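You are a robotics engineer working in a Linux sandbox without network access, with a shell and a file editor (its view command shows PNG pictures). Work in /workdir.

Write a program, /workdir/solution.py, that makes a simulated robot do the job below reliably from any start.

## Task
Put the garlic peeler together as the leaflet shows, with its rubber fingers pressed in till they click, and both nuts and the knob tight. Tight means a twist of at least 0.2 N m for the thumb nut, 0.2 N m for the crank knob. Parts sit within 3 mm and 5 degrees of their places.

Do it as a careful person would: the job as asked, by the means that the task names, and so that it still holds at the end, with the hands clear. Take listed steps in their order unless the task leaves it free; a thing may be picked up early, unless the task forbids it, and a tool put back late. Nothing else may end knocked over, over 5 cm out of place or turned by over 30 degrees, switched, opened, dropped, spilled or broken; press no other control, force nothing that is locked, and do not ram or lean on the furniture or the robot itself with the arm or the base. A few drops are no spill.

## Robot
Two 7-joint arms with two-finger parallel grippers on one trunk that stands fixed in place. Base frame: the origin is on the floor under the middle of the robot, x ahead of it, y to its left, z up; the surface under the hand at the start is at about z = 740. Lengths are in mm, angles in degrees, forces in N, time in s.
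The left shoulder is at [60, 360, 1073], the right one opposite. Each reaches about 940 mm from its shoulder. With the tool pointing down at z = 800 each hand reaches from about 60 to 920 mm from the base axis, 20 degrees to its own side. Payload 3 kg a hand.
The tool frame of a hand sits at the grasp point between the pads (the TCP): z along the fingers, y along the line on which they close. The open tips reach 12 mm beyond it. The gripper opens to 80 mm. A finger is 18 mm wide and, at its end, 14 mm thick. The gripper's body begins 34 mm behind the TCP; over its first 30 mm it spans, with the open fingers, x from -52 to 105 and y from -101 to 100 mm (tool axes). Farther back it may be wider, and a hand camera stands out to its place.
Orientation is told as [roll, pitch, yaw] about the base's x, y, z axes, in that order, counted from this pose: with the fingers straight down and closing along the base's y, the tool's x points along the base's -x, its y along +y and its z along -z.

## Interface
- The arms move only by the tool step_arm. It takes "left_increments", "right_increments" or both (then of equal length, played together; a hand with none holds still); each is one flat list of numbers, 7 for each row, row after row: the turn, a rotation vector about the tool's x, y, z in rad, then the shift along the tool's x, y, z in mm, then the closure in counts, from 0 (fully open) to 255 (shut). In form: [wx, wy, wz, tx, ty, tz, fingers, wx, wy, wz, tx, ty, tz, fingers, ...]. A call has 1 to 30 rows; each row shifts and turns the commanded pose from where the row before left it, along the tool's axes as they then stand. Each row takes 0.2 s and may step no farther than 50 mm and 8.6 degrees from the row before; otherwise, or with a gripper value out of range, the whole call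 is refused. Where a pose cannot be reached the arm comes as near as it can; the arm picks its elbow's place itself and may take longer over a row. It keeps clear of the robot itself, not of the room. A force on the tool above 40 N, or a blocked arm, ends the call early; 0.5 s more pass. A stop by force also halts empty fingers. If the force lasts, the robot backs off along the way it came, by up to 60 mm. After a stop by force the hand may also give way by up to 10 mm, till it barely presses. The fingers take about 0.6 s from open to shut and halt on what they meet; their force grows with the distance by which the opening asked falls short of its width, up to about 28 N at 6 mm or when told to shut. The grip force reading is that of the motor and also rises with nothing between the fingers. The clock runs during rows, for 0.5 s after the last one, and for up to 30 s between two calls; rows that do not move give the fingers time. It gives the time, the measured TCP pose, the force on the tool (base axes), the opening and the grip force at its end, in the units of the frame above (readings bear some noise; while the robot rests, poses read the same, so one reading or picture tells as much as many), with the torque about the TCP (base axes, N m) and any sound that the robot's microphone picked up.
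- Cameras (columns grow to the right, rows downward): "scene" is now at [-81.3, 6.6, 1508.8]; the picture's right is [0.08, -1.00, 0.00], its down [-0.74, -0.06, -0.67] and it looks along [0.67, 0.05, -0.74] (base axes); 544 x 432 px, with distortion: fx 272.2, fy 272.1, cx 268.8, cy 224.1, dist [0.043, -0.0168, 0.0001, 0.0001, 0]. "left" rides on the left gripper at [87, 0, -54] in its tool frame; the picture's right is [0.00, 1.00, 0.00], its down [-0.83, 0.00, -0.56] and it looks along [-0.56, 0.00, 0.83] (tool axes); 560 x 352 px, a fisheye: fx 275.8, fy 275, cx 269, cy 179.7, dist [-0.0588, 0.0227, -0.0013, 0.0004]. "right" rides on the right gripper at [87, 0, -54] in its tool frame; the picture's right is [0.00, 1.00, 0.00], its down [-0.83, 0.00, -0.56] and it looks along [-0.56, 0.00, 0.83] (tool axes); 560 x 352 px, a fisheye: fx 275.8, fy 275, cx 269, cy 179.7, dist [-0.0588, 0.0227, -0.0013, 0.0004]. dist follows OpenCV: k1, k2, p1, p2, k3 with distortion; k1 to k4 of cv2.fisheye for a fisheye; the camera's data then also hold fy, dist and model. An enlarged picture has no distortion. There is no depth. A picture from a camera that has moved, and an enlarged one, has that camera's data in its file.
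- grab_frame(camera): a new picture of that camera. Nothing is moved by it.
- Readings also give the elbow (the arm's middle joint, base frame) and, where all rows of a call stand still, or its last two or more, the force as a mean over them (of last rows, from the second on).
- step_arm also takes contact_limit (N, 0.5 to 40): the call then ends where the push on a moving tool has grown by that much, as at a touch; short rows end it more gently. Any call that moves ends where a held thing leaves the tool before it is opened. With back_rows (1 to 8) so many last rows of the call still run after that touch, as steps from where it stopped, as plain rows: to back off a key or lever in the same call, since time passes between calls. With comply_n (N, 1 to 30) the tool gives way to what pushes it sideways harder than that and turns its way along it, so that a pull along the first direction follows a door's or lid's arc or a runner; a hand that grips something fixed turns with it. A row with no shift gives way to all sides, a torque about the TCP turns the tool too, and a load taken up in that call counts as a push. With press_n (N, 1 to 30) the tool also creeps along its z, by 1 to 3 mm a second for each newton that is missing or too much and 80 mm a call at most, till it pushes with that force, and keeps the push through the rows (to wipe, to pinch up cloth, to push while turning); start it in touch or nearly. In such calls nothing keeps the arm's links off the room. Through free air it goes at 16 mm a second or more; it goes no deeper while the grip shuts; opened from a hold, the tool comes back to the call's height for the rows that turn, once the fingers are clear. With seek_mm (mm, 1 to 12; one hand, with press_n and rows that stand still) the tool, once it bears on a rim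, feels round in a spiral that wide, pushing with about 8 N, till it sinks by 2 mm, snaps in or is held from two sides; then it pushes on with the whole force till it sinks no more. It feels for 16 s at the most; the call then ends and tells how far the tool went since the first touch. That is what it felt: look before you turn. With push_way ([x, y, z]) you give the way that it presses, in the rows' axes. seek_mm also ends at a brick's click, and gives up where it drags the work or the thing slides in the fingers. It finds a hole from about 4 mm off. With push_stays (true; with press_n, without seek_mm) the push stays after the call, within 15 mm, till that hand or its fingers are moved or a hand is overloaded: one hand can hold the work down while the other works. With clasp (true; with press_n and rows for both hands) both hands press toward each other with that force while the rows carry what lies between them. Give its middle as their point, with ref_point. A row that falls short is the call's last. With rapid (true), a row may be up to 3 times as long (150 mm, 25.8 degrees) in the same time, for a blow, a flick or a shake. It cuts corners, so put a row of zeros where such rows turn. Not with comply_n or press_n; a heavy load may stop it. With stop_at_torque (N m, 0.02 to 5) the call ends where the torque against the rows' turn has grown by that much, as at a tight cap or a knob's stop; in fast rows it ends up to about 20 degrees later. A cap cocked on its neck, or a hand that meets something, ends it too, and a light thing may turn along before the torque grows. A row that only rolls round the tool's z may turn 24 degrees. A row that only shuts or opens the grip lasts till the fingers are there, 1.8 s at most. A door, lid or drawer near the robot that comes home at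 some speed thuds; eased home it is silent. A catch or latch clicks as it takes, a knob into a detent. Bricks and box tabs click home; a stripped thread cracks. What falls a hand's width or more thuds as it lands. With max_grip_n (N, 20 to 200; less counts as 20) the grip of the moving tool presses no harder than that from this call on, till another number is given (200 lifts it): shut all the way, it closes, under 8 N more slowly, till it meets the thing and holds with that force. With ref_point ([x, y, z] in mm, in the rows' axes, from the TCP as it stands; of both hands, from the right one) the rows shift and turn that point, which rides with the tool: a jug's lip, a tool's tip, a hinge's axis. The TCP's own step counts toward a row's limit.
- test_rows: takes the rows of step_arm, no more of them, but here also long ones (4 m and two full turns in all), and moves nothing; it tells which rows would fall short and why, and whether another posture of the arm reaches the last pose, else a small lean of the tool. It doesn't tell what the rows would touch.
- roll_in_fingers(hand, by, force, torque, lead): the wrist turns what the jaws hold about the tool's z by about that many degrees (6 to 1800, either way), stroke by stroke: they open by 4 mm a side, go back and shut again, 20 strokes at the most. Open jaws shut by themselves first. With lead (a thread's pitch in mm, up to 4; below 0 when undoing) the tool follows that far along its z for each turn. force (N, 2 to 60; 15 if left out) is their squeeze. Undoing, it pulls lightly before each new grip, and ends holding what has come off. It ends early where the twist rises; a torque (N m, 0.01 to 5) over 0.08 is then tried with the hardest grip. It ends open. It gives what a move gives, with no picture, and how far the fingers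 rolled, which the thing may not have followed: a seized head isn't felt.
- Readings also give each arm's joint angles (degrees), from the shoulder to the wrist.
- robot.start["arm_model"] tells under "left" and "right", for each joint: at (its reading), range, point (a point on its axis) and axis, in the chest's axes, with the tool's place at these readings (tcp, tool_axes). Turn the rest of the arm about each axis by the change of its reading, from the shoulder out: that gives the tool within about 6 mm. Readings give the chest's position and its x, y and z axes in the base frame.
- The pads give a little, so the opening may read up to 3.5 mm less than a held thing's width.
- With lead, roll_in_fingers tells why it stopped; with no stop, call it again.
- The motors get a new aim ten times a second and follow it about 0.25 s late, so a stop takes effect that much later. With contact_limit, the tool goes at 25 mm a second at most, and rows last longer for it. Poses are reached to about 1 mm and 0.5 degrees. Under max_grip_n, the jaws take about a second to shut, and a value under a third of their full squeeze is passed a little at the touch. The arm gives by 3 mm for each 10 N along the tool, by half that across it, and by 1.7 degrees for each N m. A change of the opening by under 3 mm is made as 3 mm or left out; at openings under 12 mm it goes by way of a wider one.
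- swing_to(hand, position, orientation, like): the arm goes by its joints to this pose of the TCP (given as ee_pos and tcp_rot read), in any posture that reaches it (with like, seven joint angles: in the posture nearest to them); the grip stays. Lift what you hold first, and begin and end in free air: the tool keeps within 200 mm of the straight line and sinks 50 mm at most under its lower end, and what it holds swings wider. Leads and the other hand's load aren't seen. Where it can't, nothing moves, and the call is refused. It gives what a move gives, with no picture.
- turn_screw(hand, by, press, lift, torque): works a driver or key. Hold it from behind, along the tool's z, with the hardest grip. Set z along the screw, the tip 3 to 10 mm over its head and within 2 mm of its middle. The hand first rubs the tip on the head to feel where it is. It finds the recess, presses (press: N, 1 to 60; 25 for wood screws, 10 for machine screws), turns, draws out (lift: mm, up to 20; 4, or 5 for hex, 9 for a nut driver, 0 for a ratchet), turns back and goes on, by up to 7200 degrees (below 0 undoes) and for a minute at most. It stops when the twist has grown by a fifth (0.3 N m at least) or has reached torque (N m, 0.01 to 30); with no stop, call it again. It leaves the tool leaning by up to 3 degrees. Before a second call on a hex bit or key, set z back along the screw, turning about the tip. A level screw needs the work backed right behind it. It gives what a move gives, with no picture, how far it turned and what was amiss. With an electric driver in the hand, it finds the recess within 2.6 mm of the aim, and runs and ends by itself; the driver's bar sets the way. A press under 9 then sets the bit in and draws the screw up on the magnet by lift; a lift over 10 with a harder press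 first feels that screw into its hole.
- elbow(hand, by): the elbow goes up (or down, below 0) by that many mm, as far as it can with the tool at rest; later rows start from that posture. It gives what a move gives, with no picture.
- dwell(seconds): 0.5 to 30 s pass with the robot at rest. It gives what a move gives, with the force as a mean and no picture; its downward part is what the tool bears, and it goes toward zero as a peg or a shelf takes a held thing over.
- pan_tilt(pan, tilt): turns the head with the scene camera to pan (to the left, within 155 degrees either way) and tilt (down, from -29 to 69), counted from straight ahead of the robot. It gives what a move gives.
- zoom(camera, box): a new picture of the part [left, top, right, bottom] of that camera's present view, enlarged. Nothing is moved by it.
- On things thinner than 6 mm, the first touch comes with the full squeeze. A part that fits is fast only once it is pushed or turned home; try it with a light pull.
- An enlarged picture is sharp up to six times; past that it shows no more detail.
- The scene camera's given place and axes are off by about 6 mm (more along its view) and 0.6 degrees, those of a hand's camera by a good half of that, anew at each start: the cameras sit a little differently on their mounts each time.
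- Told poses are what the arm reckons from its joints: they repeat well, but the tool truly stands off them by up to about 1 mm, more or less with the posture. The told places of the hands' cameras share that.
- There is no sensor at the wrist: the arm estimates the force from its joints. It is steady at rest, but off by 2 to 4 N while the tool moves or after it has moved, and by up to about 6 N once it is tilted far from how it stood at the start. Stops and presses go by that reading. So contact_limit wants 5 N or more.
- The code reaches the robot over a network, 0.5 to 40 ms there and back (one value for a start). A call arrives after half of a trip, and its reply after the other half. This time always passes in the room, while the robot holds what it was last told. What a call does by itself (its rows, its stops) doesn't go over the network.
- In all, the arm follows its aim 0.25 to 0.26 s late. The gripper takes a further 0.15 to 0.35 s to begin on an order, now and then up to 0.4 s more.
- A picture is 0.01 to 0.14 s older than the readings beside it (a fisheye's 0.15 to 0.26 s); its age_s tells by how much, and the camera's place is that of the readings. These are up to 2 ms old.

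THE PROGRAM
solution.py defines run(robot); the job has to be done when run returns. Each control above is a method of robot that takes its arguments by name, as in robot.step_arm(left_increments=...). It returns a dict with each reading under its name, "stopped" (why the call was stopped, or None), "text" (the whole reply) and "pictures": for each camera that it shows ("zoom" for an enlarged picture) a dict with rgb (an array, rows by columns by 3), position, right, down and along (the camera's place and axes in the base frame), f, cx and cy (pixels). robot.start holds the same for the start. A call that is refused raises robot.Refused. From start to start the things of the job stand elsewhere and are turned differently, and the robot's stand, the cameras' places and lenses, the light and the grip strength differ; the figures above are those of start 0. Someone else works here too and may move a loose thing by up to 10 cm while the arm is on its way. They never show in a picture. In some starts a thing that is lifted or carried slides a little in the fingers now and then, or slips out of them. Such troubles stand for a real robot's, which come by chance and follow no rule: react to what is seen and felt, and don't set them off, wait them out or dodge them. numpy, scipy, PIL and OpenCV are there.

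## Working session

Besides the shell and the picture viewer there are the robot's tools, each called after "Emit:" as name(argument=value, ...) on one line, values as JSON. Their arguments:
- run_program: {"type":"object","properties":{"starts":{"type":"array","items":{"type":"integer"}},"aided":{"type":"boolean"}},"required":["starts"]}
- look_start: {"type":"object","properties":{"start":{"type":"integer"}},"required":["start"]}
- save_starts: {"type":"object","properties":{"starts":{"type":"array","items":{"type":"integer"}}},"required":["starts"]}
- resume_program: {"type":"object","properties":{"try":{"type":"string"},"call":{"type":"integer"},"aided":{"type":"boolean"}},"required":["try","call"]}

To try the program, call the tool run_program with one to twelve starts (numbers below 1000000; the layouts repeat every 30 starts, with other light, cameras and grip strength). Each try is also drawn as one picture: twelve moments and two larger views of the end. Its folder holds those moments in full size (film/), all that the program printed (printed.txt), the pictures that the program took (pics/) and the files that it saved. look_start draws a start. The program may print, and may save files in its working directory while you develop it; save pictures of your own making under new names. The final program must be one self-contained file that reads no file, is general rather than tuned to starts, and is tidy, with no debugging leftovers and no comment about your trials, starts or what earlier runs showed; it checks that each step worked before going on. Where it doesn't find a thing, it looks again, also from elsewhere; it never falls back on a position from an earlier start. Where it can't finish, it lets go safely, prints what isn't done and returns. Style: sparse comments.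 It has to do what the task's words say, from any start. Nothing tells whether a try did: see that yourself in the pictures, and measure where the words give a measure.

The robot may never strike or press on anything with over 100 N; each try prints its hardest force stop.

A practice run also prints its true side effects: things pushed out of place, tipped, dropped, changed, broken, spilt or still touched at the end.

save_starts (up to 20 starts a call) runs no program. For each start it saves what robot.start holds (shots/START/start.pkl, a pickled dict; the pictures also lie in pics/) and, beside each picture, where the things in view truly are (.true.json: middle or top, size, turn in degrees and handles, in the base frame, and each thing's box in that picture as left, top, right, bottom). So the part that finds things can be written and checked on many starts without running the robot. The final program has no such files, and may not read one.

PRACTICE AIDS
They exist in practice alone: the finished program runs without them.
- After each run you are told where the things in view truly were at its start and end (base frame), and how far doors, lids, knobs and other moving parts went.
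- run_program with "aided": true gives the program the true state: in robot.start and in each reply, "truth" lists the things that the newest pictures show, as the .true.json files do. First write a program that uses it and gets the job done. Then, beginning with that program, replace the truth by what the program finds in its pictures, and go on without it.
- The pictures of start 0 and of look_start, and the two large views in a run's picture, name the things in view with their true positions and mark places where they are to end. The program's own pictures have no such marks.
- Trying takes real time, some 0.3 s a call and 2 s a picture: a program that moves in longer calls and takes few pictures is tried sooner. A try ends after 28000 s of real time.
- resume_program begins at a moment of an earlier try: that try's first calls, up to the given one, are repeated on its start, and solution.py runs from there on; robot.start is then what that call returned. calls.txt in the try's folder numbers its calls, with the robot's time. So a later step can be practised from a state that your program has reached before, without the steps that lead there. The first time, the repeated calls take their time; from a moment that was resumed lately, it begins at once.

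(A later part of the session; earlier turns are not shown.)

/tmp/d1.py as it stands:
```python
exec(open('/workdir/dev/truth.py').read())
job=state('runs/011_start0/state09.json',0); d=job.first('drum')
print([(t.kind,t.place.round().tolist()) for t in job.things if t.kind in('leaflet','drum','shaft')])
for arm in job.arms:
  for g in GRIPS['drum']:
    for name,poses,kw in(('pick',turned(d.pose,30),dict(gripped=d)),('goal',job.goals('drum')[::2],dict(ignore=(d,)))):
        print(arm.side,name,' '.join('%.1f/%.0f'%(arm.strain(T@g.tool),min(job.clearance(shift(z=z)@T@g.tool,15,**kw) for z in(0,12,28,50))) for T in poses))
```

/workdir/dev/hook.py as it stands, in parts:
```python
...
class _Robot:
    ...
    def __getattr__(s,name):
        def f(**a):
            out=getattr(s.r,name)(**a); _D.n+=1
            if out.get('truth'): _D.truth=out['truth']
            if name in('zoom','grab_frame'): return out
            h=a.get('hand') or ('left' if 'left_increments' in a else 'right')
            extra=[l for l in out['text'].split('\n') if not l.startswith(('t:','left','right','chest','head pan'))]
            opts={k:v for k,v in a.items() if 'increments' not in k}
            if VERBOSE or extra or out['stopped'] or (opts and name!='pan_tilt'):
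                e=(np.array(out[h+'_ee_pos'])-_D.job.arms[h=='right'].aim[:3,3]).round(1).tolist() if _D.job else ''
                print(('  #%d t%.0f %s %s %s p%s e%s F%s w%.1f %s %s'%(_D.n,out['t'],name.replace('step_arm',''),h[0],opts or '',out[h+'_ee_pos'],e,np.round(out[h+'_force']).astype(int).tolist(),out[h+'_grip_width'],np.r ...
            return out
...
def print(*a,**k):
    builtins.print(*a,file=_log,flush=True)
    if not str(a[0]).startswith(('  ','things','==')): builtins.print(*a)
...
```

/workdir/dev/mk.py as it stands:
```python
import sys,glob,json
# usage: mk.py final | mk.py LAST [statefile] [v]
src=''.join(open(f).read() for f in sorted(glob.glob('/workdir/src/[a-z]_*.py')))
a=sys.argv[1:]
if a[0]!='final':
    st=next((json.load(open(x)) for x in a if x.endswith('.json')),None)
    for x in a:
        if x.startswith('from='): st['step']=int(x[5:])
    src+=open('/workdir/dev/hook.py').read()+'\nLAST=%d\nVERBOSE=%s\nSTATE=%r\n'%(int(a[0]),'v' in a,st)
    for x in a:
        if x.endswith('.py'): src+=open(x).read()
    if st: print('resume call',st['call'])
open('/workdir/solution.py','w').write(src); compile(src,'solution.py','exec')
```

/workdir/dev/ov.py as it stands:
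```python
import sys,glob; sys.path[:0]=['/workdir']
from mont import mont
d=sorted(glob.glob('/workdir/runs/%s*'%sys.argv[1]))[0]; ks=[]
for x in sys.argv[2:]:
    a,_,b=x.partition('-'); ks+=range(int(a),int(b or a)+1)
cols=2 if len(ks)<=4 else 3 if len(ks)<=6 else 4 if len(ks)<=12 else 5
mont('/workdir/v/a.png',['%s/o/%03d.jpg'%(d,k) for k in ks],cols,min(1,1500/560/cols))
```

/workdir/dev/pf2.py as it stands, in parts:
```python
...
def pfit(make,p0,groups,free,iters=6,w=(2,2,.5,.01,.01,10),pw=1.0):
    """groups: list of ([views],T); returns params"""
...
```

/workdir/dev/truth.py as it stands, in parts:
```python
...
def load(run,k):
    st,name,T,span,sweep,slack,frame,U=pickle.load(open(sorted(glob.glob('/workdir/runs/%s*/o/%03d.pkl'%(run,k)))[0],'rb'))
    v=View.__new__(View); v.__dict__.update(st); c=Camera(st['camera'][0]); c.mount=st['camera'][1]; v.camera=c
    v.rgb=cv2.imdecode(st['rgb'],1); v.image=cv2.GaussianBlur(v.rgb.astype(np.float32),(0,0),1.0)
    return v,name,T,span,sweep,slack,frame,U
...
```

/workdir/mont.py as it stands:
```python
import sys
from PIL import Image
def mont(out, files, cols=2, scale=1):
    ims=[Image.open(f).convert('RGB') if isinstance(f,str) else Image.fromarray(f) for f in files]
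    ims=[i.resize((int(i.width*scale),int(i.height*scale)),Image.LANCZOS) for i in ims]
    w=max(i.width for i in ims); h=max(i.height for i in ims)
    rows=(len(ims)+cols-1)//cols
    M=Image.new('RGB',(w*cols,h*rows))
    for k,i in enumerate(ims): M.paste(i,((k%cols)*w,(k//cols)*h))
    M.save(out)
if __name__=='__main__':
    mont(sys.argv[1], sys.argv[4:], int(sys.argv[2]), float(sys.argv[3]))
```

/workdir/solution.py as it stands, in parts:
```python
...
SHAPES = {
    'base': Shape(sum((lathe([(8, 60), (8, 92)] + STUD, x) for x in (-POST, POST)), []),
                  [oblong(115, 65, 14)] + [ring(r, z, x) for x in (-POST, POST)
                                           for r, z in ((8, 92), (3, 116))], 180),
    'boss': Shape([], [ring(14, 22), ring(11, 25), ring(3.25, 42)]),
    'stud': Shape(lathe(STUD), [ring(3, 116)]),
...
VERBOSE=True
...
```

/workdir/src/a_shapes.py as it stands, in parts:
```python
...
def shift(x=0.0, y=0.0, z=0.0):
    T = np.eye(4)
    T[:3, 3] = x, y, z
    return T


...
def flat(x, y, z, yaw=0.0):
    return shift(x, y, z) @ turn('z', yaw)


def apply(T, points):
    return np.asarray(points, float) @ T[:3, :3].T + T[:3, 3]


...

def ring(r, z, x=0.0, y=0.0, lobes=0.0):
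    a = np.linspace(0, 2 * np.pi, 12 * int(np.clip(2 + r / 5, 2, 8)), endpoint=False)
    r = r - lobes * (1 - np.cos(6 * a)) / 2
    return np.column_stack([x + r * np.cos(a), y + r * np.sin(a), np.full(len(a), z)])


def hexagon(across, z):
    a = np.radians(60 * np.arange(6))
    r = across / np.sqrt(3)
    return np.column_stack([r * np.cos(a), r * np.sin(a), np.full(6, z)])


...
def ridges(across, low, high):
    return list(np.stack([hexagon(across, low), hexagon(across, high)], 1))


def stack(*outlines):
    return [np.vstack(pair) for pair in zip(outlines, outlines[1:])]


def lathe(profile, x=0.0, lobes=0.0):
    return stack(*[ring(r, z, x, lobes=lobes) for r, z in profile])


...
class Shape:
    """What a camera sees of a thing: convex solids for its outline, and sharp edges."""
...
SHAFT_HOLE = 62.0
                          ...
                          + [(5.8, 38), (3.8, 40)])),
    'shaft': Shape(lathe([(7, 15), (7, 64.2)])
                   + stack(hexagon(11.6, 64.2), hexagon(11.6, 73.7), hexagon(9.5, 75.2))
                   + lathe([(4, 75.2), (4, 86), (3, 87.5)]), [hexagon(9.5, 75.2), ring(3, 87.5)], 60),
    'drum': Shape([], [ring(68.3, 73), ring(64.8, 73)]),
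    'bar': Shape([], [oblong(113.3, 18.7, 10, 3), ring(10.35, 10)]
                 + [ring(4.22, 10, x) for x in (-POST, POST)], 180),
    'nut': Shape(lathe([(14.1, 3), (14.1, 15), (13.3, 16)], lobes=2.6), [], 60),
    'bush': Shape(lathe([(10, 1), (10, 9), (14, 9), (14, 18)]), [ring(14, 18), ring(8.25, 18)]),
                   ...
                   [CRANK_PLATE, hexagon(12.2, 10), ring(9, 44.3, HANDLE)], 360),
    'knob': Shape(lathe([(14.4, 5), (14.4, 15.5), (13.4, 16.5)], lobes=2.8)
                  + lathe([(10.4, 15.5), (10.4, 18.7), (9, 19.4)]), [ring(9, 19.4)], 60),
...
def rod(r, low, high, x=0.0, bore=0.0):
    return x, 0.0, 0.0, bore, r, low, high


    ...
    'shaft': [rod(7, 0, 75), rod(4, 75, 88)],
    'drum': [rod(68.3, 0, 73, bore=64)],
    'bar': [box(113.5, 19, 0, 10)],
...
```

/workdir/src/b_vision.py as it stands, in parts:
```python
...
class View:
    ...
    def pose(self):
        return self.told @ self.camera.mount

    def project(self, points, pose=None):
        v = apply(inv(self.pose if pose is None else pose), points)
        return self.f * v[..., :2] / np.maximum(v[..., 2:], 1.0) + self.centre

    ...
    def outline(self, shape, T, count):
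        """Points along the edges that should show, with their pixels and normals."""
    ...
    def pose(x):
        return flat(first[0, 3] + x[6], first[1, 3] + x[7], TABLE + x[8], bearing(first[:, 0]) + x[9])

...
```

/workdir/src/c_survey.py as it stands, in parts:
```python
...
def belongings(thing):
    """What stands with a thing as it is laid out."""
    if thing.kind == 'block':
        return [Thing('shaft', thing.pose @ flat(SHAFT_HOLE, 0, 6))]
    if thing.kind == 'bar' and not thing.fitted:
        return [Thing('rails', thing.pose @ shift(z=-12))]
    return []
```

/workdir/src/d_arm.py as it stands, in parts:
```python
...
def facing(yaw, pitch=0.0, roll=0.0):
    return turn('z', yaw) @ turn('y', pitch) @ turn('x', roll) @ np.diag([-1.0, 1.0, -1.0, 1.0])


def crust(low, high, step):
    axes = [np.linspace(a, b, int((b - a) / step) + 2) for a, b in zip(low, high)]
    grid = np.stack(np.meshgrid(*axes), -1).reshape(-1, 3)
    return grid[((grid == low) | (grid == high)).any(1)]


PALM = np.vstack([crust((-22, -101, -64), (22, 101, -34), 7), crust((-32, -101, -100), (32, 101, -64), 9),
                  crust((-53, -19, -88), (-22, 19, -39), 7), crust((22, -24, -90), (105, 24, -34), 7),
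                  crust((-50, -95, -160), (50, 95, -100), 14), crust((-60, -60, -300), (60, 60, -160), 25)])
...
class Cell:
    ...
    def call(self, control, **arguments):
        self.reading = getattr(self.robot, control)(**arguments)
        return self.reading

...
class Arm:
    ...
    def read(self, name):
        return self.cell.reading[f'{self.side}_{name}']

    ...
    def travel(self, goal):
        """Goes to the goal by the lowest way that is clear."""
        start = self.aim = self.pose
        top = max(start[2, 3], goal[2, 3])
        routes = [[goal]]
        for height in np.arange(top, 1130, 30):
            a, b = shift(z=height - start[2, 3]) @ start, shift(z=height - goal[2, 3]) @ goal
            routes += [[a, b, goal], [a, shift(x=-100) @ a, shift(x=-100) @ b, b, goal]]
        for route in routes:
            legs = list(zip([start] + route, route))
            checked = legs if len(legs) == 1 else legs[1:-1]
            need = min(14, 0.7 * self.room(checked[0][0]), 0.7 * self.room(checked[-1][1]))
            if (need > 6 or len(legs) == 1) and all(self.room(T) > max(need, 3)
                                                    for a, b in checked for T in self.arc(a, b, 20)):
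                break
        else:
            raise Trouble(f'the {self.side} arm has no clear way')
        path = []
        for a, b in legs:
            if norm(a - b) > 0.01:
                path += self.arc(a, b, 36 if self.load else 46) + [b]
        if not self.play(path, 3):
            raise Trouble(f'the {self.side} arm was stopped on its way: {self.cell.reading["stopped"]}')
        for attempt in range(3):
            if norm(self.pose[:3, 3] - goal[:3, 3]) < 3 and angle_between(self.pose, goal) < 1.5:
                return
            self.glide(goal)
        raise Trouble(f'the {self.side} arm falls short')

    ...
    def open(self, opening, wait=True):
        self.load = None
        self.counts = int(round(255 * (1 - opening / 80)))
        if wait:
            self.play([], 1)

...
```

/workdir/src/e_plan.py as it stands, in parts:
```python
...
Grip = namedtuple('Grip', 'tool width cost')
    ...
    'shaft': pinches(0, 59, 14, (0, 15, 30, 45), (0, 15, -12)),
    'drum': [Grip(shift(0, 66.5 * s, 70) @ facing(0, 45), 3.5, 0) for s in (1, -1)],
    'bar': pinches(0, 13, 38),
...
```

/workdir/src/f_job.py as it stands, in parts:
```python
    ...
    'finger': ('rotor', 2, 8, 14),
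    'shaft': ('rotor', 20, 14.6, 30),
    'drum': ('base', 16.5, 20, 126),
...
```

View /workdir/v/a.png

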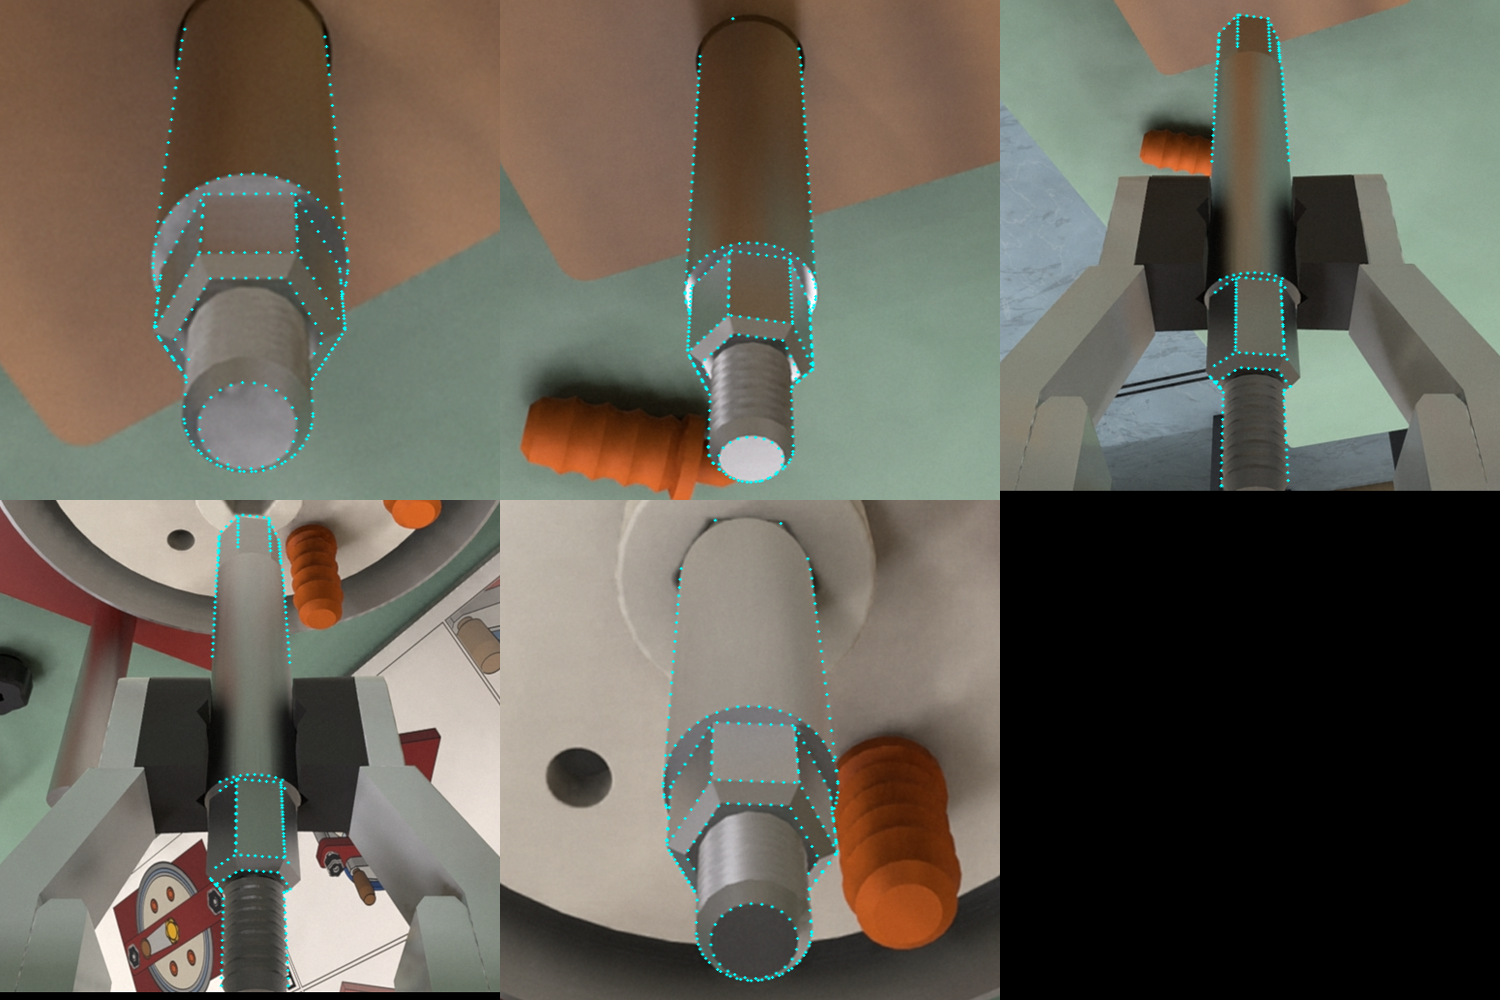

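```bash
cd /workdir; python - <<'E'
p='src/a_shapes.py'; s=open(p).read()
a=s.index("    'shaft': Shape("); b=s.index("    'drum': Shape(")
s=s[:a]+"""    'shaft': Shape(stack(hexagon(12, 2), hexagon(12, 14)) + lathe([(7, 14), (7, 64)])
                   + stack(hexagon(11, 64), hexagon(11, 74.3), hexagon(8.6, 75.5))
                   + lathe([(4, 75.5), (4, 86.2), (3, 87.5)]),
                   [ring(7, 64), hexagon(11, 64), hexagon(11, 74.3), hexagon(8.6, 75.5), ring(3, 87.5)]
                   + ridges(11, 64, 74.3) + ridges(12, 2, 14), 60),
"""+s[b:]
open(p,'w').write(s)
p='src/c_survey.py'; s=open(p).read(); s=s.replace("flat(SHAFT_HOLE, 0, 6)","flat(SHAFT_HOLE, 0, 5.3)"); open(p,'w').write(s)
p='src/d_arm.py'; s=open(p).read(); s=s.replace("crust((-53, -19, -88), (-22, 19, -39), 7)","crust((-53, -19, -88), (-22, 19, -42), 7)"); open(p,'w').write(s)
p='src/e_plan.py'; s=open(p).read(); s=s.replace("shift(0, 66.5 * s, 70) @ facing(0, 45)","shift(0, 66.5 * s, 71.5) @ facing(0, 43)"); open(p,'w').write(s)
p='src/f_job.py'; s=open(p).read(); s=s.replace("'shaft': ('rotor', 20, 14.6, 30)","'shaft': ('rotor', 20.5, 14.1, 30)"); open(p,'w').write(s)
E
timeout 100 python /tmp/d1.py | tail -8;  python dev/mk.py 12 runs/011_start0/state09.json v
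```

```text
left pick inf/5 inf/5 0.2/5 inf/5 1.0/5 0.1/5 2.2/5 inf/5 inf/5 inf/5 inf/5 inf/5
left goal inf/1 inf/1 0.6/1 0.1/-1 0.0/-4 0.3/-4 inf/-1 inf/-7 inf/-13 inf/-1 0.1/-4 0.2/-4
left pick inf/5 inf/5 inf/5 inf/5 inf/5 0.2/5 0.1/5 0.0/5 inf/5 inf/5 inf/5 inf/5
left goal inf/1 inf/-4 0.9/-4 0.1/-1 0.1/1 0.0/1 0.0/1 inf/-4 inf/-4 inf/-1 inf/-12 0.5/-6
right pick 1.1/5 0.1/5 0.0/5 0.0/5 0.0/5 0.1/5 inf/5 inf/5 inf/5 0.2/5 0.1/5 0.6/5
right goal inf/1 0.0/1 0.1/1 0.1/-1 1.0/-4 inf/-4 inf/-1 inf/-7 inf/-13 inf/-1 inf/-4 inf/-4
right pick 0.2/5 1.2/5 0.3/5 0.0/5 0.0/5 0.1/5 0.8/5 inf/5 inf/5 0.2/5 0.1/5 0.1/5
right goal inf/1 inf/-4 1.2/-4 0.1/-1 0.2/1 inf/1 inf/1 0.2/-4 inf/-4 inf/-1 inf/-12 inf/-6
resume call 226
```

Emit:
resume_program(try="011_start0", call=226)

```text
start 0: the program ran to its end; ended at 377 s after 2 calls; force stops 0; side effects: none; picture: runs/012_start0/film.png
truly, at the start (base frame, mm): peeler base middle [712.0, 97.0, 798.0], turned -83.0 degrees; skin pan middle [811.0, 340.0, 751.0], turned -99.0 degrees; peeler rotor middle [472.0, 275.0, 757.0], turned -104.0 degrees; drive shaft middle [490.0, -247.0, 790.0], turned -90.0 degrees; peeling drum middle [667.0, -199.0, 776.0], turned -91.0 degrees; bearing bar middle [579.0, 18.0, 757.0], turned -83.0 degrees; brass bush middle [433.0, 160.0, 749.0], turned 70.0 degrees; peeler crank middle [467.0, 447.0, 764.0], turned -112.0 degrees; rubber finger middle [439.0, -323.0, 747.0], turned 146.0 degrees; rubber finger middle [436.0, -175.0, 747.0], turned -114.0 degrees; rubber finger middle [417.0, -119.0, 747.0], turned -59.0 degrees; rubber finger middle [430.0, 75.0, 747.0], turned 100.0 degrees; rubber finger middle [468.0, -51.0, 747.0], turned -46.0 degrees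; rubber finger middle [559.0, -151.0, 747.0], turned -143.0 degrees; thumb nut middle [413.0, -39.0, 748.0], turned 113.0 degrees; thumb nut middle [709.0, -78.0, 748.0], turned 127.0 degrees
truly, at the end (base frame, mm): peeler base middle [712.0, 97.0, 798.0], turned -83.0 degrees; skin pan middle [712.0, 97.0, 766.0], turned -87.0 degrees; peeler rotor middle [712.0, 97.0, 782.0], turned -84.0 degrees; drive shaft middle [712.0, 97.0, 830.0], turned -24.0 degrees; peeling drum middle [667.0, -199.0, 776.0], turned -91.0 degrees; bearing bar middle [579.0, 18.0, 757.0], turned -83.0 degrees; brass bush middle [433.0, 160.0, 749.0], turned 70.0 degrees; rubber finger middle [439.0, -323.0, 747.0], turned 146.0 degrees; rubber finger middle [436.0, -175.0, 747.0], turned -114.0 degrees; rubber finger middle [417.0, -119.0, 747.0], turned -59.0 degrees; rubber finger middle [745.0, 121.0, 787.0], turned -105.0 degrees; rubber finger middle [749.0, 81.0, 788.0], turned -58.0 degrees; rubber finger middle [559.0, -151.0, 747.0], turned -143.0 degrees; thumb nut middle [413.0, -39.0, 748.0], turned 113.0 degrees; thumb nut middle [709.0, -78.0, 748.0], turned 127.0 degrees; crank knob middle [485.0, 50.0, 750.0], turned -156.0 degrees
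Traceback (most recent call last):
  File "solution.py", line 1421, in run
    job.fit(STEPS[i])
    ~~~~~~~^^^^^^^^^^
  File "solution.py", line 1303, in fit
    arm, goal = self.fetch(kind)
                ~~~~~~~~~~^^^^^^
  File "solution.py", line 1258, in fetch
    plan = self.take(thing, lambda: required(self.planner(thing), thing))
  File "solution.py", line 1123, in take
    view = self.measure(arm, thing, plan.pose @ plan.grip.tool)
  File "solution.py", line 1115, in measure
    return self.spot(arm, thing, span, 30 if shape.period == 60 else 14, shape, offset)
           ~~~~~~~~~^^^^^^^^^^^^^^^^^^^^^^^^^^^^^^^^^^^^^^^^^^^^^^^^^^^^^^^^^^^^^^^^^^^
  File "solution.py", line 1106, in spot
    raise Lost(thing, 'is not where it was')
<run_path>.Lost: the drum is not where it was
```

```bash
cd /workdir; cut -c1-190 runs/012_start0/log.txt | head -4
```

```text
== step 9 drum call 226 t 369 real 42
  #227 t377  l  p[592.1 -160.5 896.6] e[0.4 -0.1 -1.6] F[1 2 4] w15.4 [84 50 -38 100 68 2 -207] 
  [1] l spot drum share 0.40 d[-2.1  0.6  0.7] r[-0. -0. -0.] -> [ 665.1 -198.8  740.8] yaw 2.8 lean 0.0
Traceback (most recent call last):
```

View /workdir/runs/012_start0/o/001.jpg

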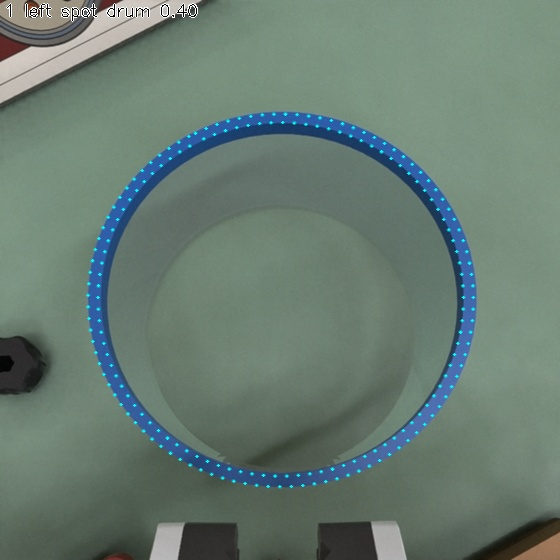

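```bash
cd /workdir; cat > /tmp/f1.py <<'E'
exec(open('/workdir/dev/pf2.py').read())
def make(p):
    r0,r1,z,r2,z2=p
    return Shape([],[ring(r0,z),ring(r1,z)])
L=lambda k:load('012',k)
G=[([L(1)[0]],flat(665.5,-198.8,739.6,0))]
pfit(make,[68.5,64.5,72.5,64,68],G,[1,1,0,0,0],w=(2,2,.01,.01,.01,.01))
v=L(1)[0]; U=flat(665.3,-198.8,739.6,0)
a,r=np.meshgrid(np.radians(np.arange(0,360,.24)),np.arange(58,73,1/25))
im=cv2.remap(v.rgb,v.project(apply(U,np.dstack([r*np.cos(a),r*np.sin(a),0*a+72.5]))).astype(np.float32),None,cv2.INTER_CUBIC)
for x in range(58,73): cv2.putText(im,'-%d'%x,(0,(x-58)*25+4),0,.5,(255,255,255))
cv2.imwrite('/workdir/v/a.png',np.clip(im*1.4,0,255).astype(np.uint8)[...,::-1])
E
time python /tmp/f1.py
```

```text
params [69.46 64.82 72.5  64.   68.  ] inl 0.92
[ 665.66 -199.72  739.6 ] yaw 0.0 lean 0.0
real	0m0.894s
user	0m0.934s
sys	0m0.103s
```

View /workdir/v/a.png

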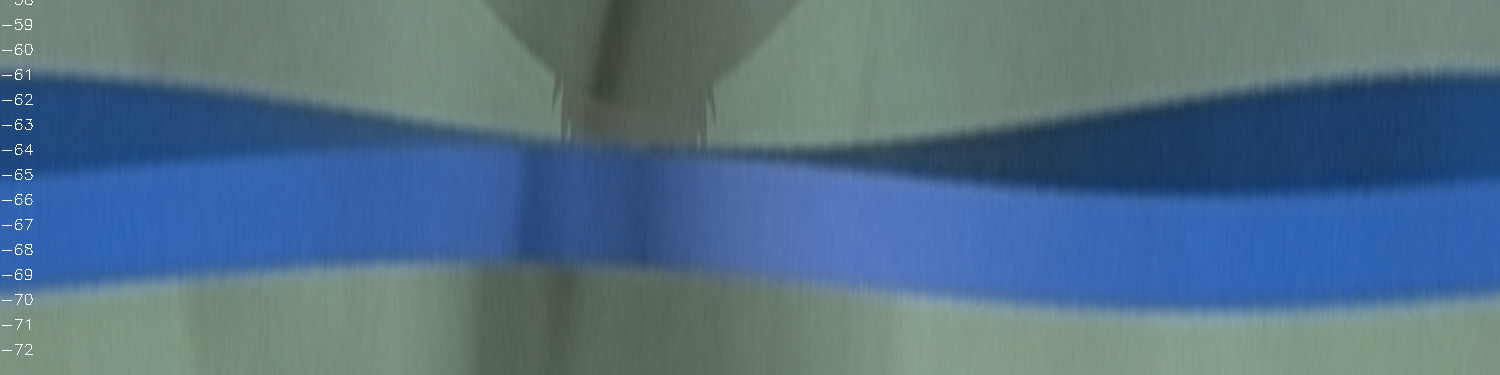

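```bash
cd /workdir; python - <<'E'
p='src/a_shapes.py'; s=open(p).read()
s=s.replace("Shape([], [ring(68.3, 73), ring(64.8, 73)])","Shape([], [ring(69.5, 72.5), ring(64.8, 72.5)])").replace("rod(68.3, 0, 73, bore=64)","rod(69.5, 0, 72.5, bore=64.8)")
open(p,'w').write(s)
p='src/e_plan.py'; s=open(p).read(); s=s.replace("Grip(shift(0, 66.5 * s, 71.5) @ facing(0, 43), 3.5, 0)","Grip(shift(0, 67.1 * s, 71.5) @ facing(0, 44), 4.7, 0)"); open(p,'w').write(s)
p='src/d_arm.py'; s=open(p).read()
s=s.replace('''        start = self.aim = self.pose
        top =''','''        if abs(self.read('joint angles')[2]) > 35:
            self.cell.call('elbow', hand=self.side, by=400)
        start = self.aim = self.pose
        top =''')
open(p,'w').write(s)
p='dev/hook.py'; s=open(p).read()
s=s.replace("if VERBOSE and len(a.get(h+'_increments',''))>70 and not opts else ''","if VERBOSE and len(a.get(h+'_increments',''))>70 and not opts or name in('elbow','swing_to','roll_in_fingers') else ''")
open(p,'w').write(s)
E
python dev/mk.py 12 runs/011_start0/state09.json v
```

```text
resume call 226
```

Emit:
resume_program(try="011_start0", call=226)

```text
start 0: the program ran to its end; ended at 487 s after 70 calls; force stops 0; side effects: peeler nut is still touched; picture: runs/013_start0/film.png
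truly, at the start (base frame, mm): peeler base middle [712.0, 97.0, 798.0], turned -83.0 degrees; skin pan middle [811.0, 340.0, 751.0], turned -99.0 degrees; peeler rotor middle [472.0, 275.0, 757.0], turned -104.0 degrees; drive shaft middle [490.0, -247.0, 790.0], turned -90.0 degrees; peeling drum middle [667.0, -199.0, 776.0], turned -91.0 degrees; bearing bar middle [579.0, 18.0, 757.0], turned -83.0 degrees; brass bush middle [433.0, 160.0, 749.0], turned 70.0 degrees; peeler crank middle [467.0, 447.0, 764.0], turned -112.0 degrees; rubber finger middle [439.0, -323.0, 747.0], turned 146.0 degrees; rubber finger middle [436.0, -175.0, 747.0], turned -114.0 degrees; rubber finger middle [417.0, -119.0, 747.0], turned -59.0 degrees; rubber finger middle [430.0, 75.0, 747.0], turned 100.0 degrees; rubber finger middle [468.0, -51.0, 747.0], turned -46.0 degrees; rubber finger middle [559.0, -151.0, 747.0], turned -143.0 degrees; thumb nut middle [413.0, -39.0, 748.0], turned 113.0 degrees; thumb nut middle [709.0, -78.0, 748.0], turned 127.0 degrees
truly, at the end (base frame, mm): peeler base middle [712.0, 97.0, 798.0], turned -83.0 degrees; skin pan middle [712.0, 97.0, 766.0], turned -87.0 degrees; peeler rotor middle [712.0, 97.0, 782.0], turned -84.0 degrees; drive shaft middle [712.0, 97.0, 830.0], turned -24.0 degrees; peeling drum middle [712.0, 98.0, 794.0], turned -161.0 degrees; bearing bar middle [712.0, 97.0, 837.0], turned -83.0 degrees; brass bush middle [433.0, 160.0, 749.0], turned 70.0 degrees; peeler crank middle [467.0, 447.0, 764.0], turned -112.0 degrees; rubber finger middle [439.0, -323.0, 747.0], turned 146.0 degrees; rubber finger middle [436.0, -175.0, 747.0], turned -114.0 degrees; rubber finger middle [417.0, -119.0, 747.0], turned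 -59.0 degrees; rubber finger middle [745.0, 121.0, 787.0], turned -105.0 degrees; rubber finger middle [749.0, 81.0, 788.0], turned -58.0 degrees; rubber finger middle [559.0, -151.0, 747.0], turned -143.0 degrees; thumb nut middle [414.0, -39.0, 793.0], turned 113.0 degrees; thumb nut middle [709.0, -78.0, 748.0], turned 127.0 degrees
drum left 3.00235067906749 [-0.4, 1.4, 2.4]
bar left 11.110938871367352 [-1.2, -0.3, 0.5]
Traceback (most recent call last):
  File "solution.py", line 1423, in run
    job.fit(STEPS[i])
    ~~~~~~~^^^^^^^^^^
  File "solution.py", line 1305, in fit
    arm, goal = self.fetch(kind)
                ~~~~~~~~~~^^^^^^
  File "solution.py", line 1260, in fetch
    plan = self.take(thing, lambda: required(self.planner(thing), thing))
  File "solution.py", line 1151, in take
    self.check_hold(arm)
    ~~~~~~~~~~~~~~~^^^^^
  File "solution.py", line 1168, in check_hold
    raise Trouble(f'the {thing.kind} is not seen in the hand')
<run_path>.Trouble: the nut is not seen in the hand
```

```bash
cd /workdir; cut -c1-210 runs/013_start0/log.txt | grep -v "^  #[0-9]* t[0-9]*  [lr]  p.*w[0-9.]*  $" | head -70; python dev/ov.py 013 1-15
```

```text
== step 9 drum call 226 t 369 real 0
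  #227 t373 elbow l {'hand': 'left' 'by': 400} p[732.5 68.8 907.9] e[0.3 0.4 -0.2] F[0 0 0] w27.6 [41 44 -24 81 20 57 -38] 
  #228 t379  l  p[589.7 -159.7 898.9] e[-0.1 -0.3 -0.0] F[0 0 1] w16.4 [70 42 -32 106 -32 -6 -122] 
  [1] l spot drum share 0.99 d[-1.2  0.2  0.2] r[0. 0. 0.] -> [ 666.  -199.2  740.2] yaw 2.8 lean 0.0
  [2] l spot drum share 0.82 d[-0.2 -0.2  0.3] r[ 0.  0. -0.] -> [ 665.8 -199.3  740.5] yaw 152.8 lean 0.0
      both 0.91 d[ 0.1  0.1 -0.2] -> [ 665.9 -199.2  740.3] yaw 152.8 lean 0.0
  #233 t386  l {'contact_limit': 9} p[635.2 -259.0 812.6] e[-0.0 -0.1 0.9] F[-2 1 3] w16.4  
  [3] l check_hold drum share 0.73 d[2.8 1.4 0.1] r[-0.3  0.  -0.3] -> [ 666.3 -200.9  785.8] yaw 152.8 lean 0.0
  #239 t398  l  p[726.3 21.2 1023.3] e[-0.4 -1.1 0.8] F[-1 0 -1] w3.1 [28 28 -5 94 45 40 -41] 
  #240 t402  l  p[723.9 201.9 1023.3] e[-0.2 -0.3 0.8] F[-2 0 0] w3.1 [18 30 -19 89 55 78 62] 
  [4] l spot base share 0.85 d[ 0.  -0.  -0.6] r[ 0.  0. -0.] -> [711.3  96.7 739.7] yaw 97.0 lean 0.0
  [5] l check_hold drum share 0.73 d[-2.2 -0.4  0. ] r[-0.4 -0.2  2. ] -> [713.6  96.7 881.6] yaw 80.3 lean 1.2
  #245 t410  l  p[646.9 105.7 851.2] e[1.1 -0.7 -0.4] F[-2 0 2] w3.1 [26 35 -13 107 68 56 50] 
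  #250 t420  l {'contact_limit': 9} p[646.0 105.8 831.1] e[0.9 -0.2 3.2] F[0 1 2] w3.1  stopped in row 19 (left hand): the force on the tool changed by as much as was asked; the commanded pose now lies on the r
drum left 3.00235067906749 [-0.4, 1.4, 2.4]
  [6] l spot drum share 0.96 d[0.7 0.5 2.8] r[-0.  0. -0.] -> [712.   97.2 758.9] yaw 82.0 lean 0.0
== step 10 bar call 255 t 426 real 71
  #256 t432  l  p[585.0 -31.6 935.0] e[0.8 0.9 -0.7] F[-1 -1 1] w50.4 [50 42 -10 77 -13 85 -39] 
  [7] l spot bar share 0.93 d[-0.   0.1  0.7] r[0.  0.  0.1] -> [578.2  18.1 752.7] yaw 97.0 lean 0.0
  [8] l spot bar share 0.89 d[-0.1  0.  -0.2] r[-0. -0.  0.] -> [578.1  18.1 752.5] yaw -83.0 lean 0.0
      both 0.91 d[ 0.  -0.   0.1] -> [578.1  18.1 752.5] yaw -83.0 lean 0.0
  #265 t443  l {'contact_limit': 9} p[578.5 17.9 769.2] e[-0.2 -0.7 -0.1] F[0 -1 1] w50.4  
  [9] l check_hold bar share 0.77 d[0.5 0.4 0. ] r[ 0.  -0.3  0.1] -> [578.6  18.7 797.3] yaw -83.1 lean 0.3
  #271 t452  l  p[598.9 27.3 1054.8] e[0.7 -1.3 -0.2] F[-2 0 -2] w37.8 [48 31 -13 78 -15 93 -45] 
  [10] l spot base share 0.76 d[ 0.5  0.5 -0.3] r[-0.   0.   0.1] -> [711.8  97.2 739.4] yaw 97.1 lean 0.0
  [11] l check_hold bar share 0.76 d[-0.1  0.1  0.1] r[-0. -0. -0.] -> [711.5  98.1 878.9] yaw -83.0 lean 0.0
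  #277 t461  l {'contact_limit': 9} p[711.7 96.3 859.1] e[-0.1 -0.3 12.5] F[-1 0 0] w37.8  stopped in row 16 (left hand): the force on the tool changed by as much as was asked; the commanded pose now lies on th
bar left 11.110938871367352 [-1.2, -0.3, 0.5]
  [12] l spot bar share 0.90 d[-0.1 -0.2  1.2] r[0.  0.  0.1] -> [711.7  97.  832.6] yaw -82.8 lean 0.0
== step 11 nut call 282 t 467 real 124
  #283 t472  l  p[434.2 -92.3 828.1] e[0.2 -0.3 -0.1] F[-2 0 1] w36.8 [54 28 -4 119 3 33 -20] 
  [13] l spot nut share 0.44 d[-1.5  0.3  2.2] r[ 0.  -0.   1.8] -> [411.9 -38.2 742.2] yaw -7.0 lean 0.0
  [14] l spot nut share 0.46 d[-0.7  2.7  0.4] r[ 0.  -0.   0.1] -> [411.2 -35.5 742.6] yaw -67.0 lean 0.0
  #291 t482  l {'contact_limit': 9} p[411.1 -35.0 757.9] e[-0.4 0.4 0.5] F[-2 1 0] w36.8  
  [15] l check_hold nut share 0.31 d[-1.9  0.4  0. ] r[-0.   0.1  1.1] -> [412.4 -37.1 787.5] yaw -68.0 lean 0.0
Traceback (most recent call last):
  File "solution.py", line 1423, in run
    job.fit(STEPS[i])
    ~~~~~~~^^^^^^^^^^
  File "solution.py", line 1305, in fit
    arm, goal = self.fetch(kind)
                ~~~~~~~~~~^^^^^^
  File "solution.py", line 1260, in fetch
    plan = self.take(thing, lambda: required(self.planner(thing), thing))
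  File "solution.py", line 1151, in take
    self.check_hold(arm)
    ~~~~~~~~~~~~~~~^^^^^
  File "solution.py", line 1168, in check_hold
    raise Trouble(f'the {thing.kind} is not seen in the hand')
<run_path>.Trouble: the nut is not seen in the hand
```

View /workdir/v/a.png

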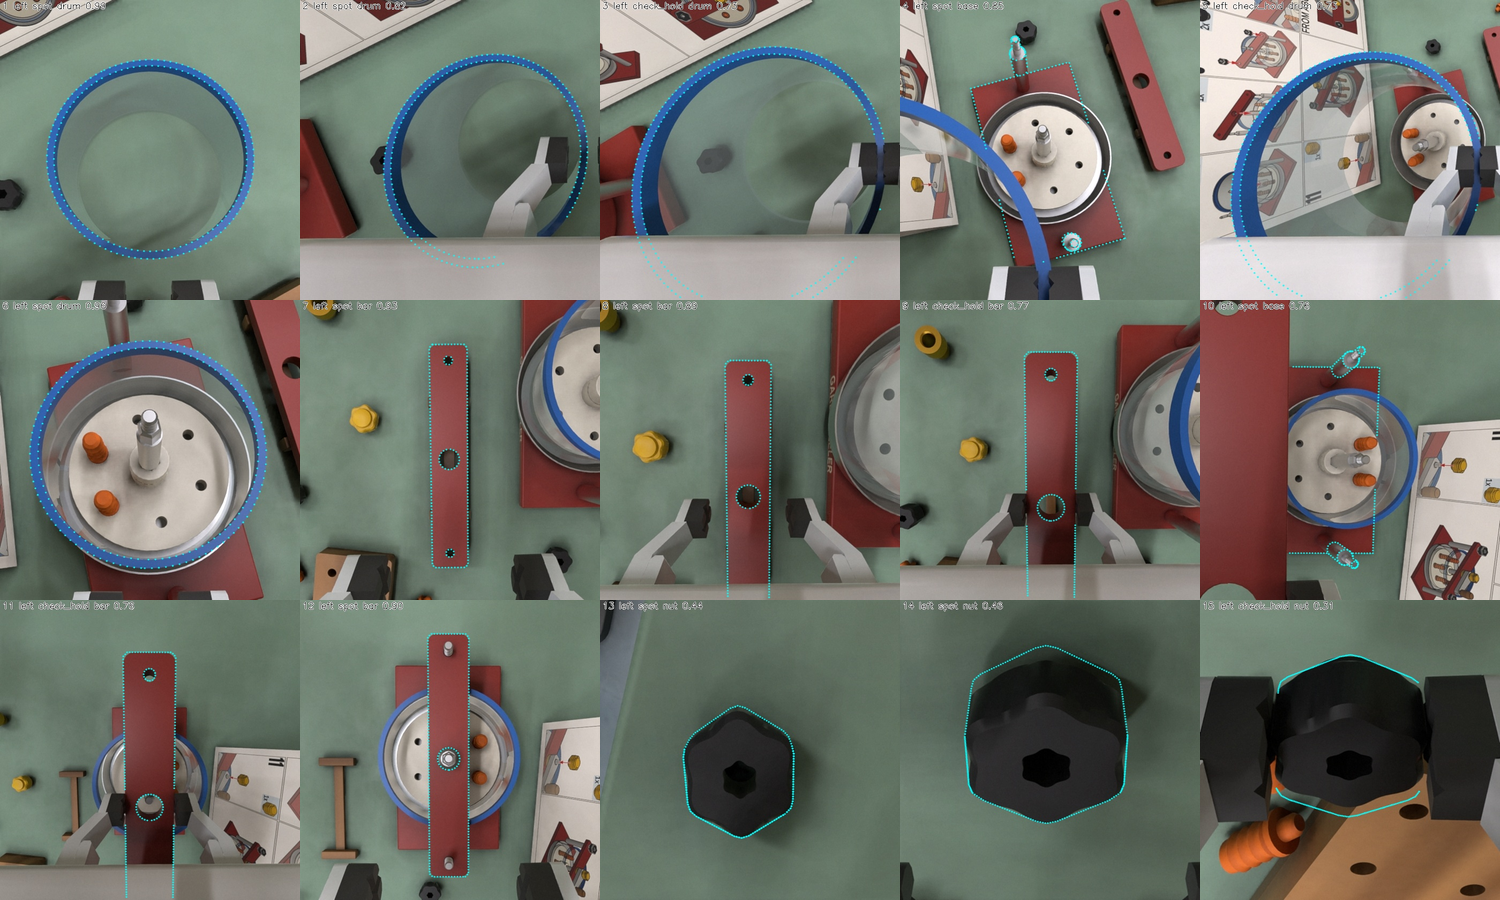

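```bash
cd /workdir; cat > /tmp/g.py <<'E'
exec(open('/workdir/dev/truth.py').read())
ims=[]
for k in map(int,sys.argv[2:]):
    v,name,T,span,sweep,slack,frame,U=load(sys.argv[1],k); sh=SHAPES[name]
    uv=v.project(apply(U,sh.points)); c=(uv.min(0)+uv.max(0))/2; h=np.ptp(uv,axis=0).max()/2+20; M=np.array([[250/h,0,250-c[0]*250/h],[0,250/h,250-c[1]*250/h]])
    ims.append(cv2.warpAffine((np.clip(v.rgb/150.,0,1)**.6*255).astype(np.uint8),M,(500,500),flags=cv2.INTER_CUBIC))
    print(k,v.pose[:3,3],U[:3,3])
while len(ims)%3: ims.append(ims[0]*0)
cv2.imwrite('/workdir/v/a.png',np.vstack([np.hstack(ims[i:i+3]) for i in range(0,len(ims),3)])[...,::-1])
for k in (2,9):
    v=load('013',k)[0]; col=v.rgb[:,20].astype(int).sum(1); y=np.argmax(abs(np.diff(col[300:])))+300
    print('palm edge ray',(y-v.centre[1])/v.f)
E
python /tmp/g.py 013 13 14 15
```

```text
13 [402.9  -9.9 884.1] [411.9 -38.2 742.2]
14 [378.3  43.5 848.2] [411.2 -35.5 742.6]
15 [376.9  45.9 858.8] [412.4 -37.1 787.5]
palm edge ray 0.8337639965546941
palm edge ray 0.5460394049055087
```

View /workdir/v/a.png

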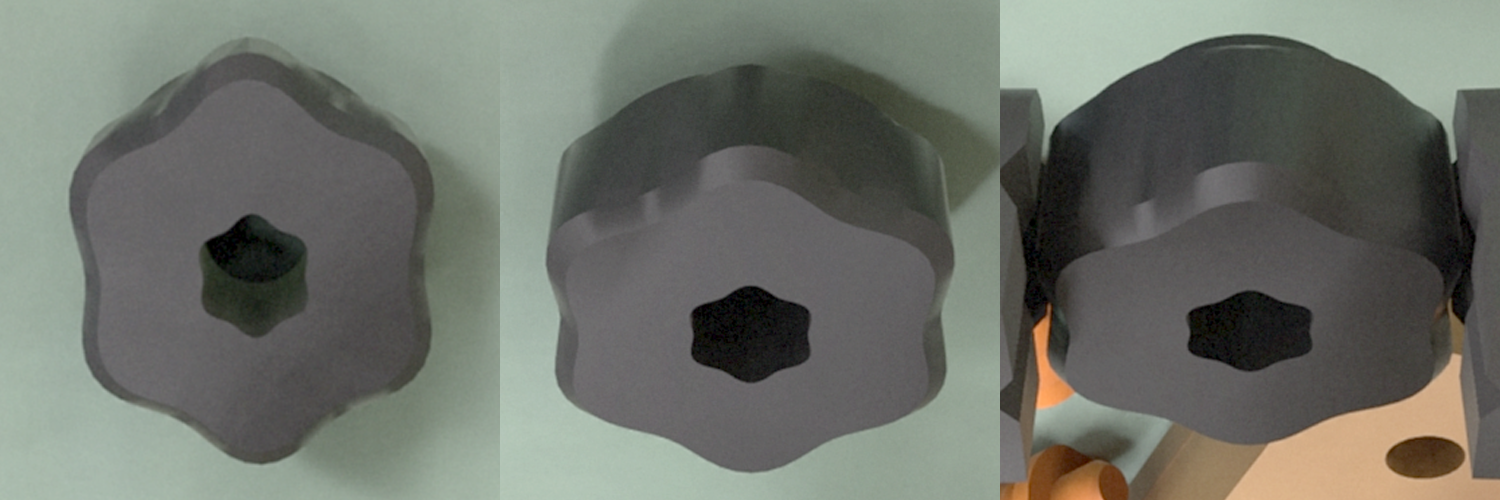

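```bash
cd /workdir; python - <<'E'
p='src/a_shapes.py'; s=open(p).read()
s=s.replace('''def ring(r, z, x=0.0, y=0.0, lobes=0.0):
    a = np.linspace(0, 2 * np.pi, 12 * int(np.clip(2 + r / 5, 2, 8)), endpoint=False)
    r = r - lobes * (1 - np.cos(6 * a)) / 2
    return np.column_stack([x + r * np.cos(a), y + r * np.sin(a), np.full(len(a), z)])
''','''def ring(r, z, x=0.0, y=0.0):
    a = np.linspace(0, 2 * np.pi, 12 * int(np.clip(2 + r / 5, 2, 8)), endpoint=False)
    return np.column_stack([x + r * np.cos(a), y + r * np.sin(a), np.full(len(a), z)])


def rosette(outer, inner, z):
    a = np.radians(np.arange(0, 360, 5))
    r = inner + (outer - inner) * (1 + np.cos(6 * a)) / 2
    return np.column_stack([r * np.cos(a), r * np.sin(a), np.full(len(a), z)])


def star(profile):
    """A six-lobed body as three convex solids, one for each pair of lobes."""
    outlines = [rosette(*row) for row in profile]
    pair = np.r_[-3:4, 33:40]
    return [np.vstack([outline[pair + k] for outline in outlines]) for k in (0, 12, 24)]
''')
s=s.replace('''def lathe(profile, x=0.0, lobes=0.0):
    return stack(*[ring(r, z, x, lobes=lobes) for r, z in profile])''','''def lathe(profile, x=0.0):
    return stack(*[ring(r, z, x) for r, z in profile])''')
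s=s.replace("Shape(lathe([(14.1, 3), (14.1, 15), (13.3, 16)], lobes=2.6), [], 60)","Shape(star([(14.1, 11.5, 3), (14.1,11.5, 15)]), [], 60)")
s=s.replace("lathe([(14.4, 5), (14.4, 15.5), (13.4, 16.5)], lobes=2.8)","star([(14.4, 11.6, 5), (14.4, 11.6, 15.5), (13.4, 10.8, 16.5)])")
open(p,'w').write(s)
E
cat > /tmp/f1.py <<'E'
exec(open('/workdir/dev/pf2.py').read())
def make(p):
    R,r,z0,z1,Rt,rt,Rb,rb,rc,zc,zd,H=p
    return Shape(star([(R,r,z0),(R,r,z1),(Rt,rt,H)])+lathe([(rc,zc),(r,zd),(r,z1)]),[rosette(Rt,rt,H),rosette(Rb,rb,H)],60)
L=lambda k:load('013',k)
G=[([L(13)[0],L(14)[0]],flat(412.5,-38.6,740,-7)),([L(15)[0]],flat(412.6,-38.4,785,-68))]
pfit(make,[14,11.5,6,15,13,10.6,4.1,3.4,12,1,10,16],G,[1]*11+[0],w=(2,2,.3,.01,.01,10),iters=8,pw=2)
E
time python /tmp/f1.py
```

```text
params [14.56 12.17  5.77 14.49 13.06 11.25  4.33  3.75 11.39  0.56  9.77 16.  ] inl 0.82
[412.18 -38.61 739.85] yaw -7.0 lean 0.0
[413.07 -38.72 784.97] yaw -66.8 lean 0.0
real	0m6.083s
user	0m11.771s
sys	0m0.072s
```

View /workdir/v/a.png

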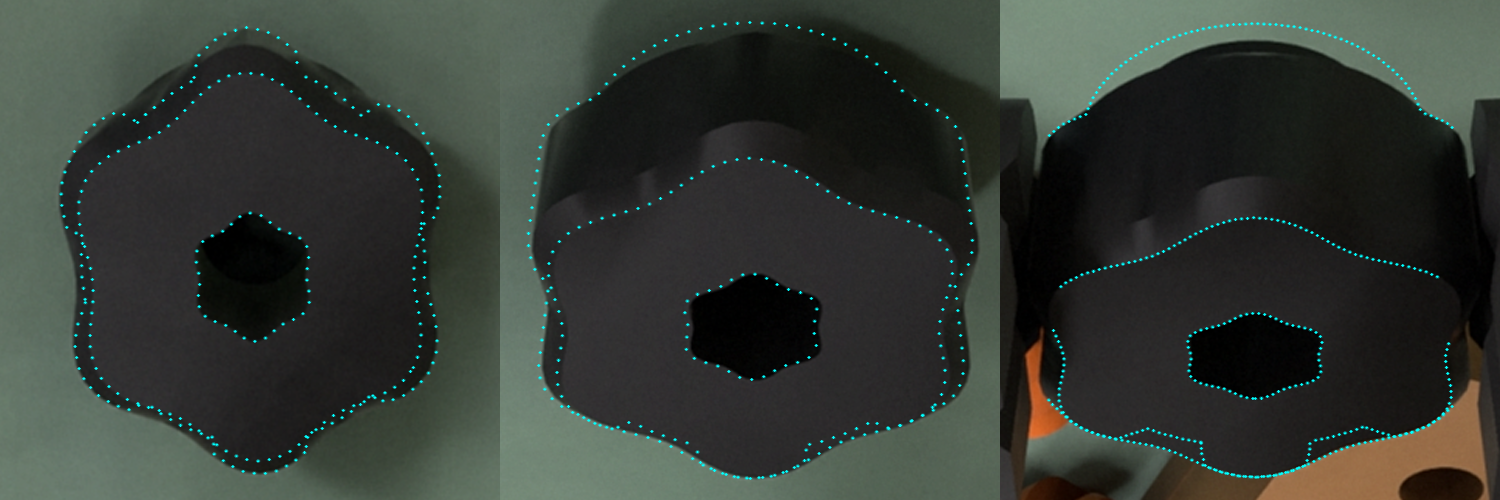

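```bash
cd /workdir; cat > /tmp/f1.py <<'E'
exec(open('/workdir/dev/pf2.py').read())
def make(p):
    R,r,z0,z1,Rt,rt,Rb,rb,rc,zc,rf,H=p
    return Shape(star([(R,r,z0),(R,r,z1),(Rt,rt,H)])+lathe([(rc,zc),(r,z1),(rt,H)])+lathe([(rf,0),(rf,zc)]),[rosette(Rt,rt,H),rosette(Rb,rb,H)],60)
L=lambda k:load('013',k)
G=[([L(13)[0],L(14)[0]],flat(412.2,-38.6,739.85,-7)),([L(15)[0]],flat(413,-38.7,785,-66.8))]
pfit(make,[14.4,12.2,6,14.5,13.06,11.25,4.33,3.75,12.8,4,9.5,16],G,[1]*11+[0],w=(2,2,.3,.01,.01,10),iters=8,pw=2)
E
time python /tmp/f1.py
```

```text
params [14.47 12.59  5.87 14.82 13.03 11.22  4.32  3.74 13.03  4.42  9.09 16.  ] inl 0.88
[412.12 -38.61 739.83] yaw -6.9 lean 0.0
[412.96 -38.44 785.16] yaw -66.9 lean 0.0
real	0m6.825s
user	0m6.913s
sys	0m0.084s
```

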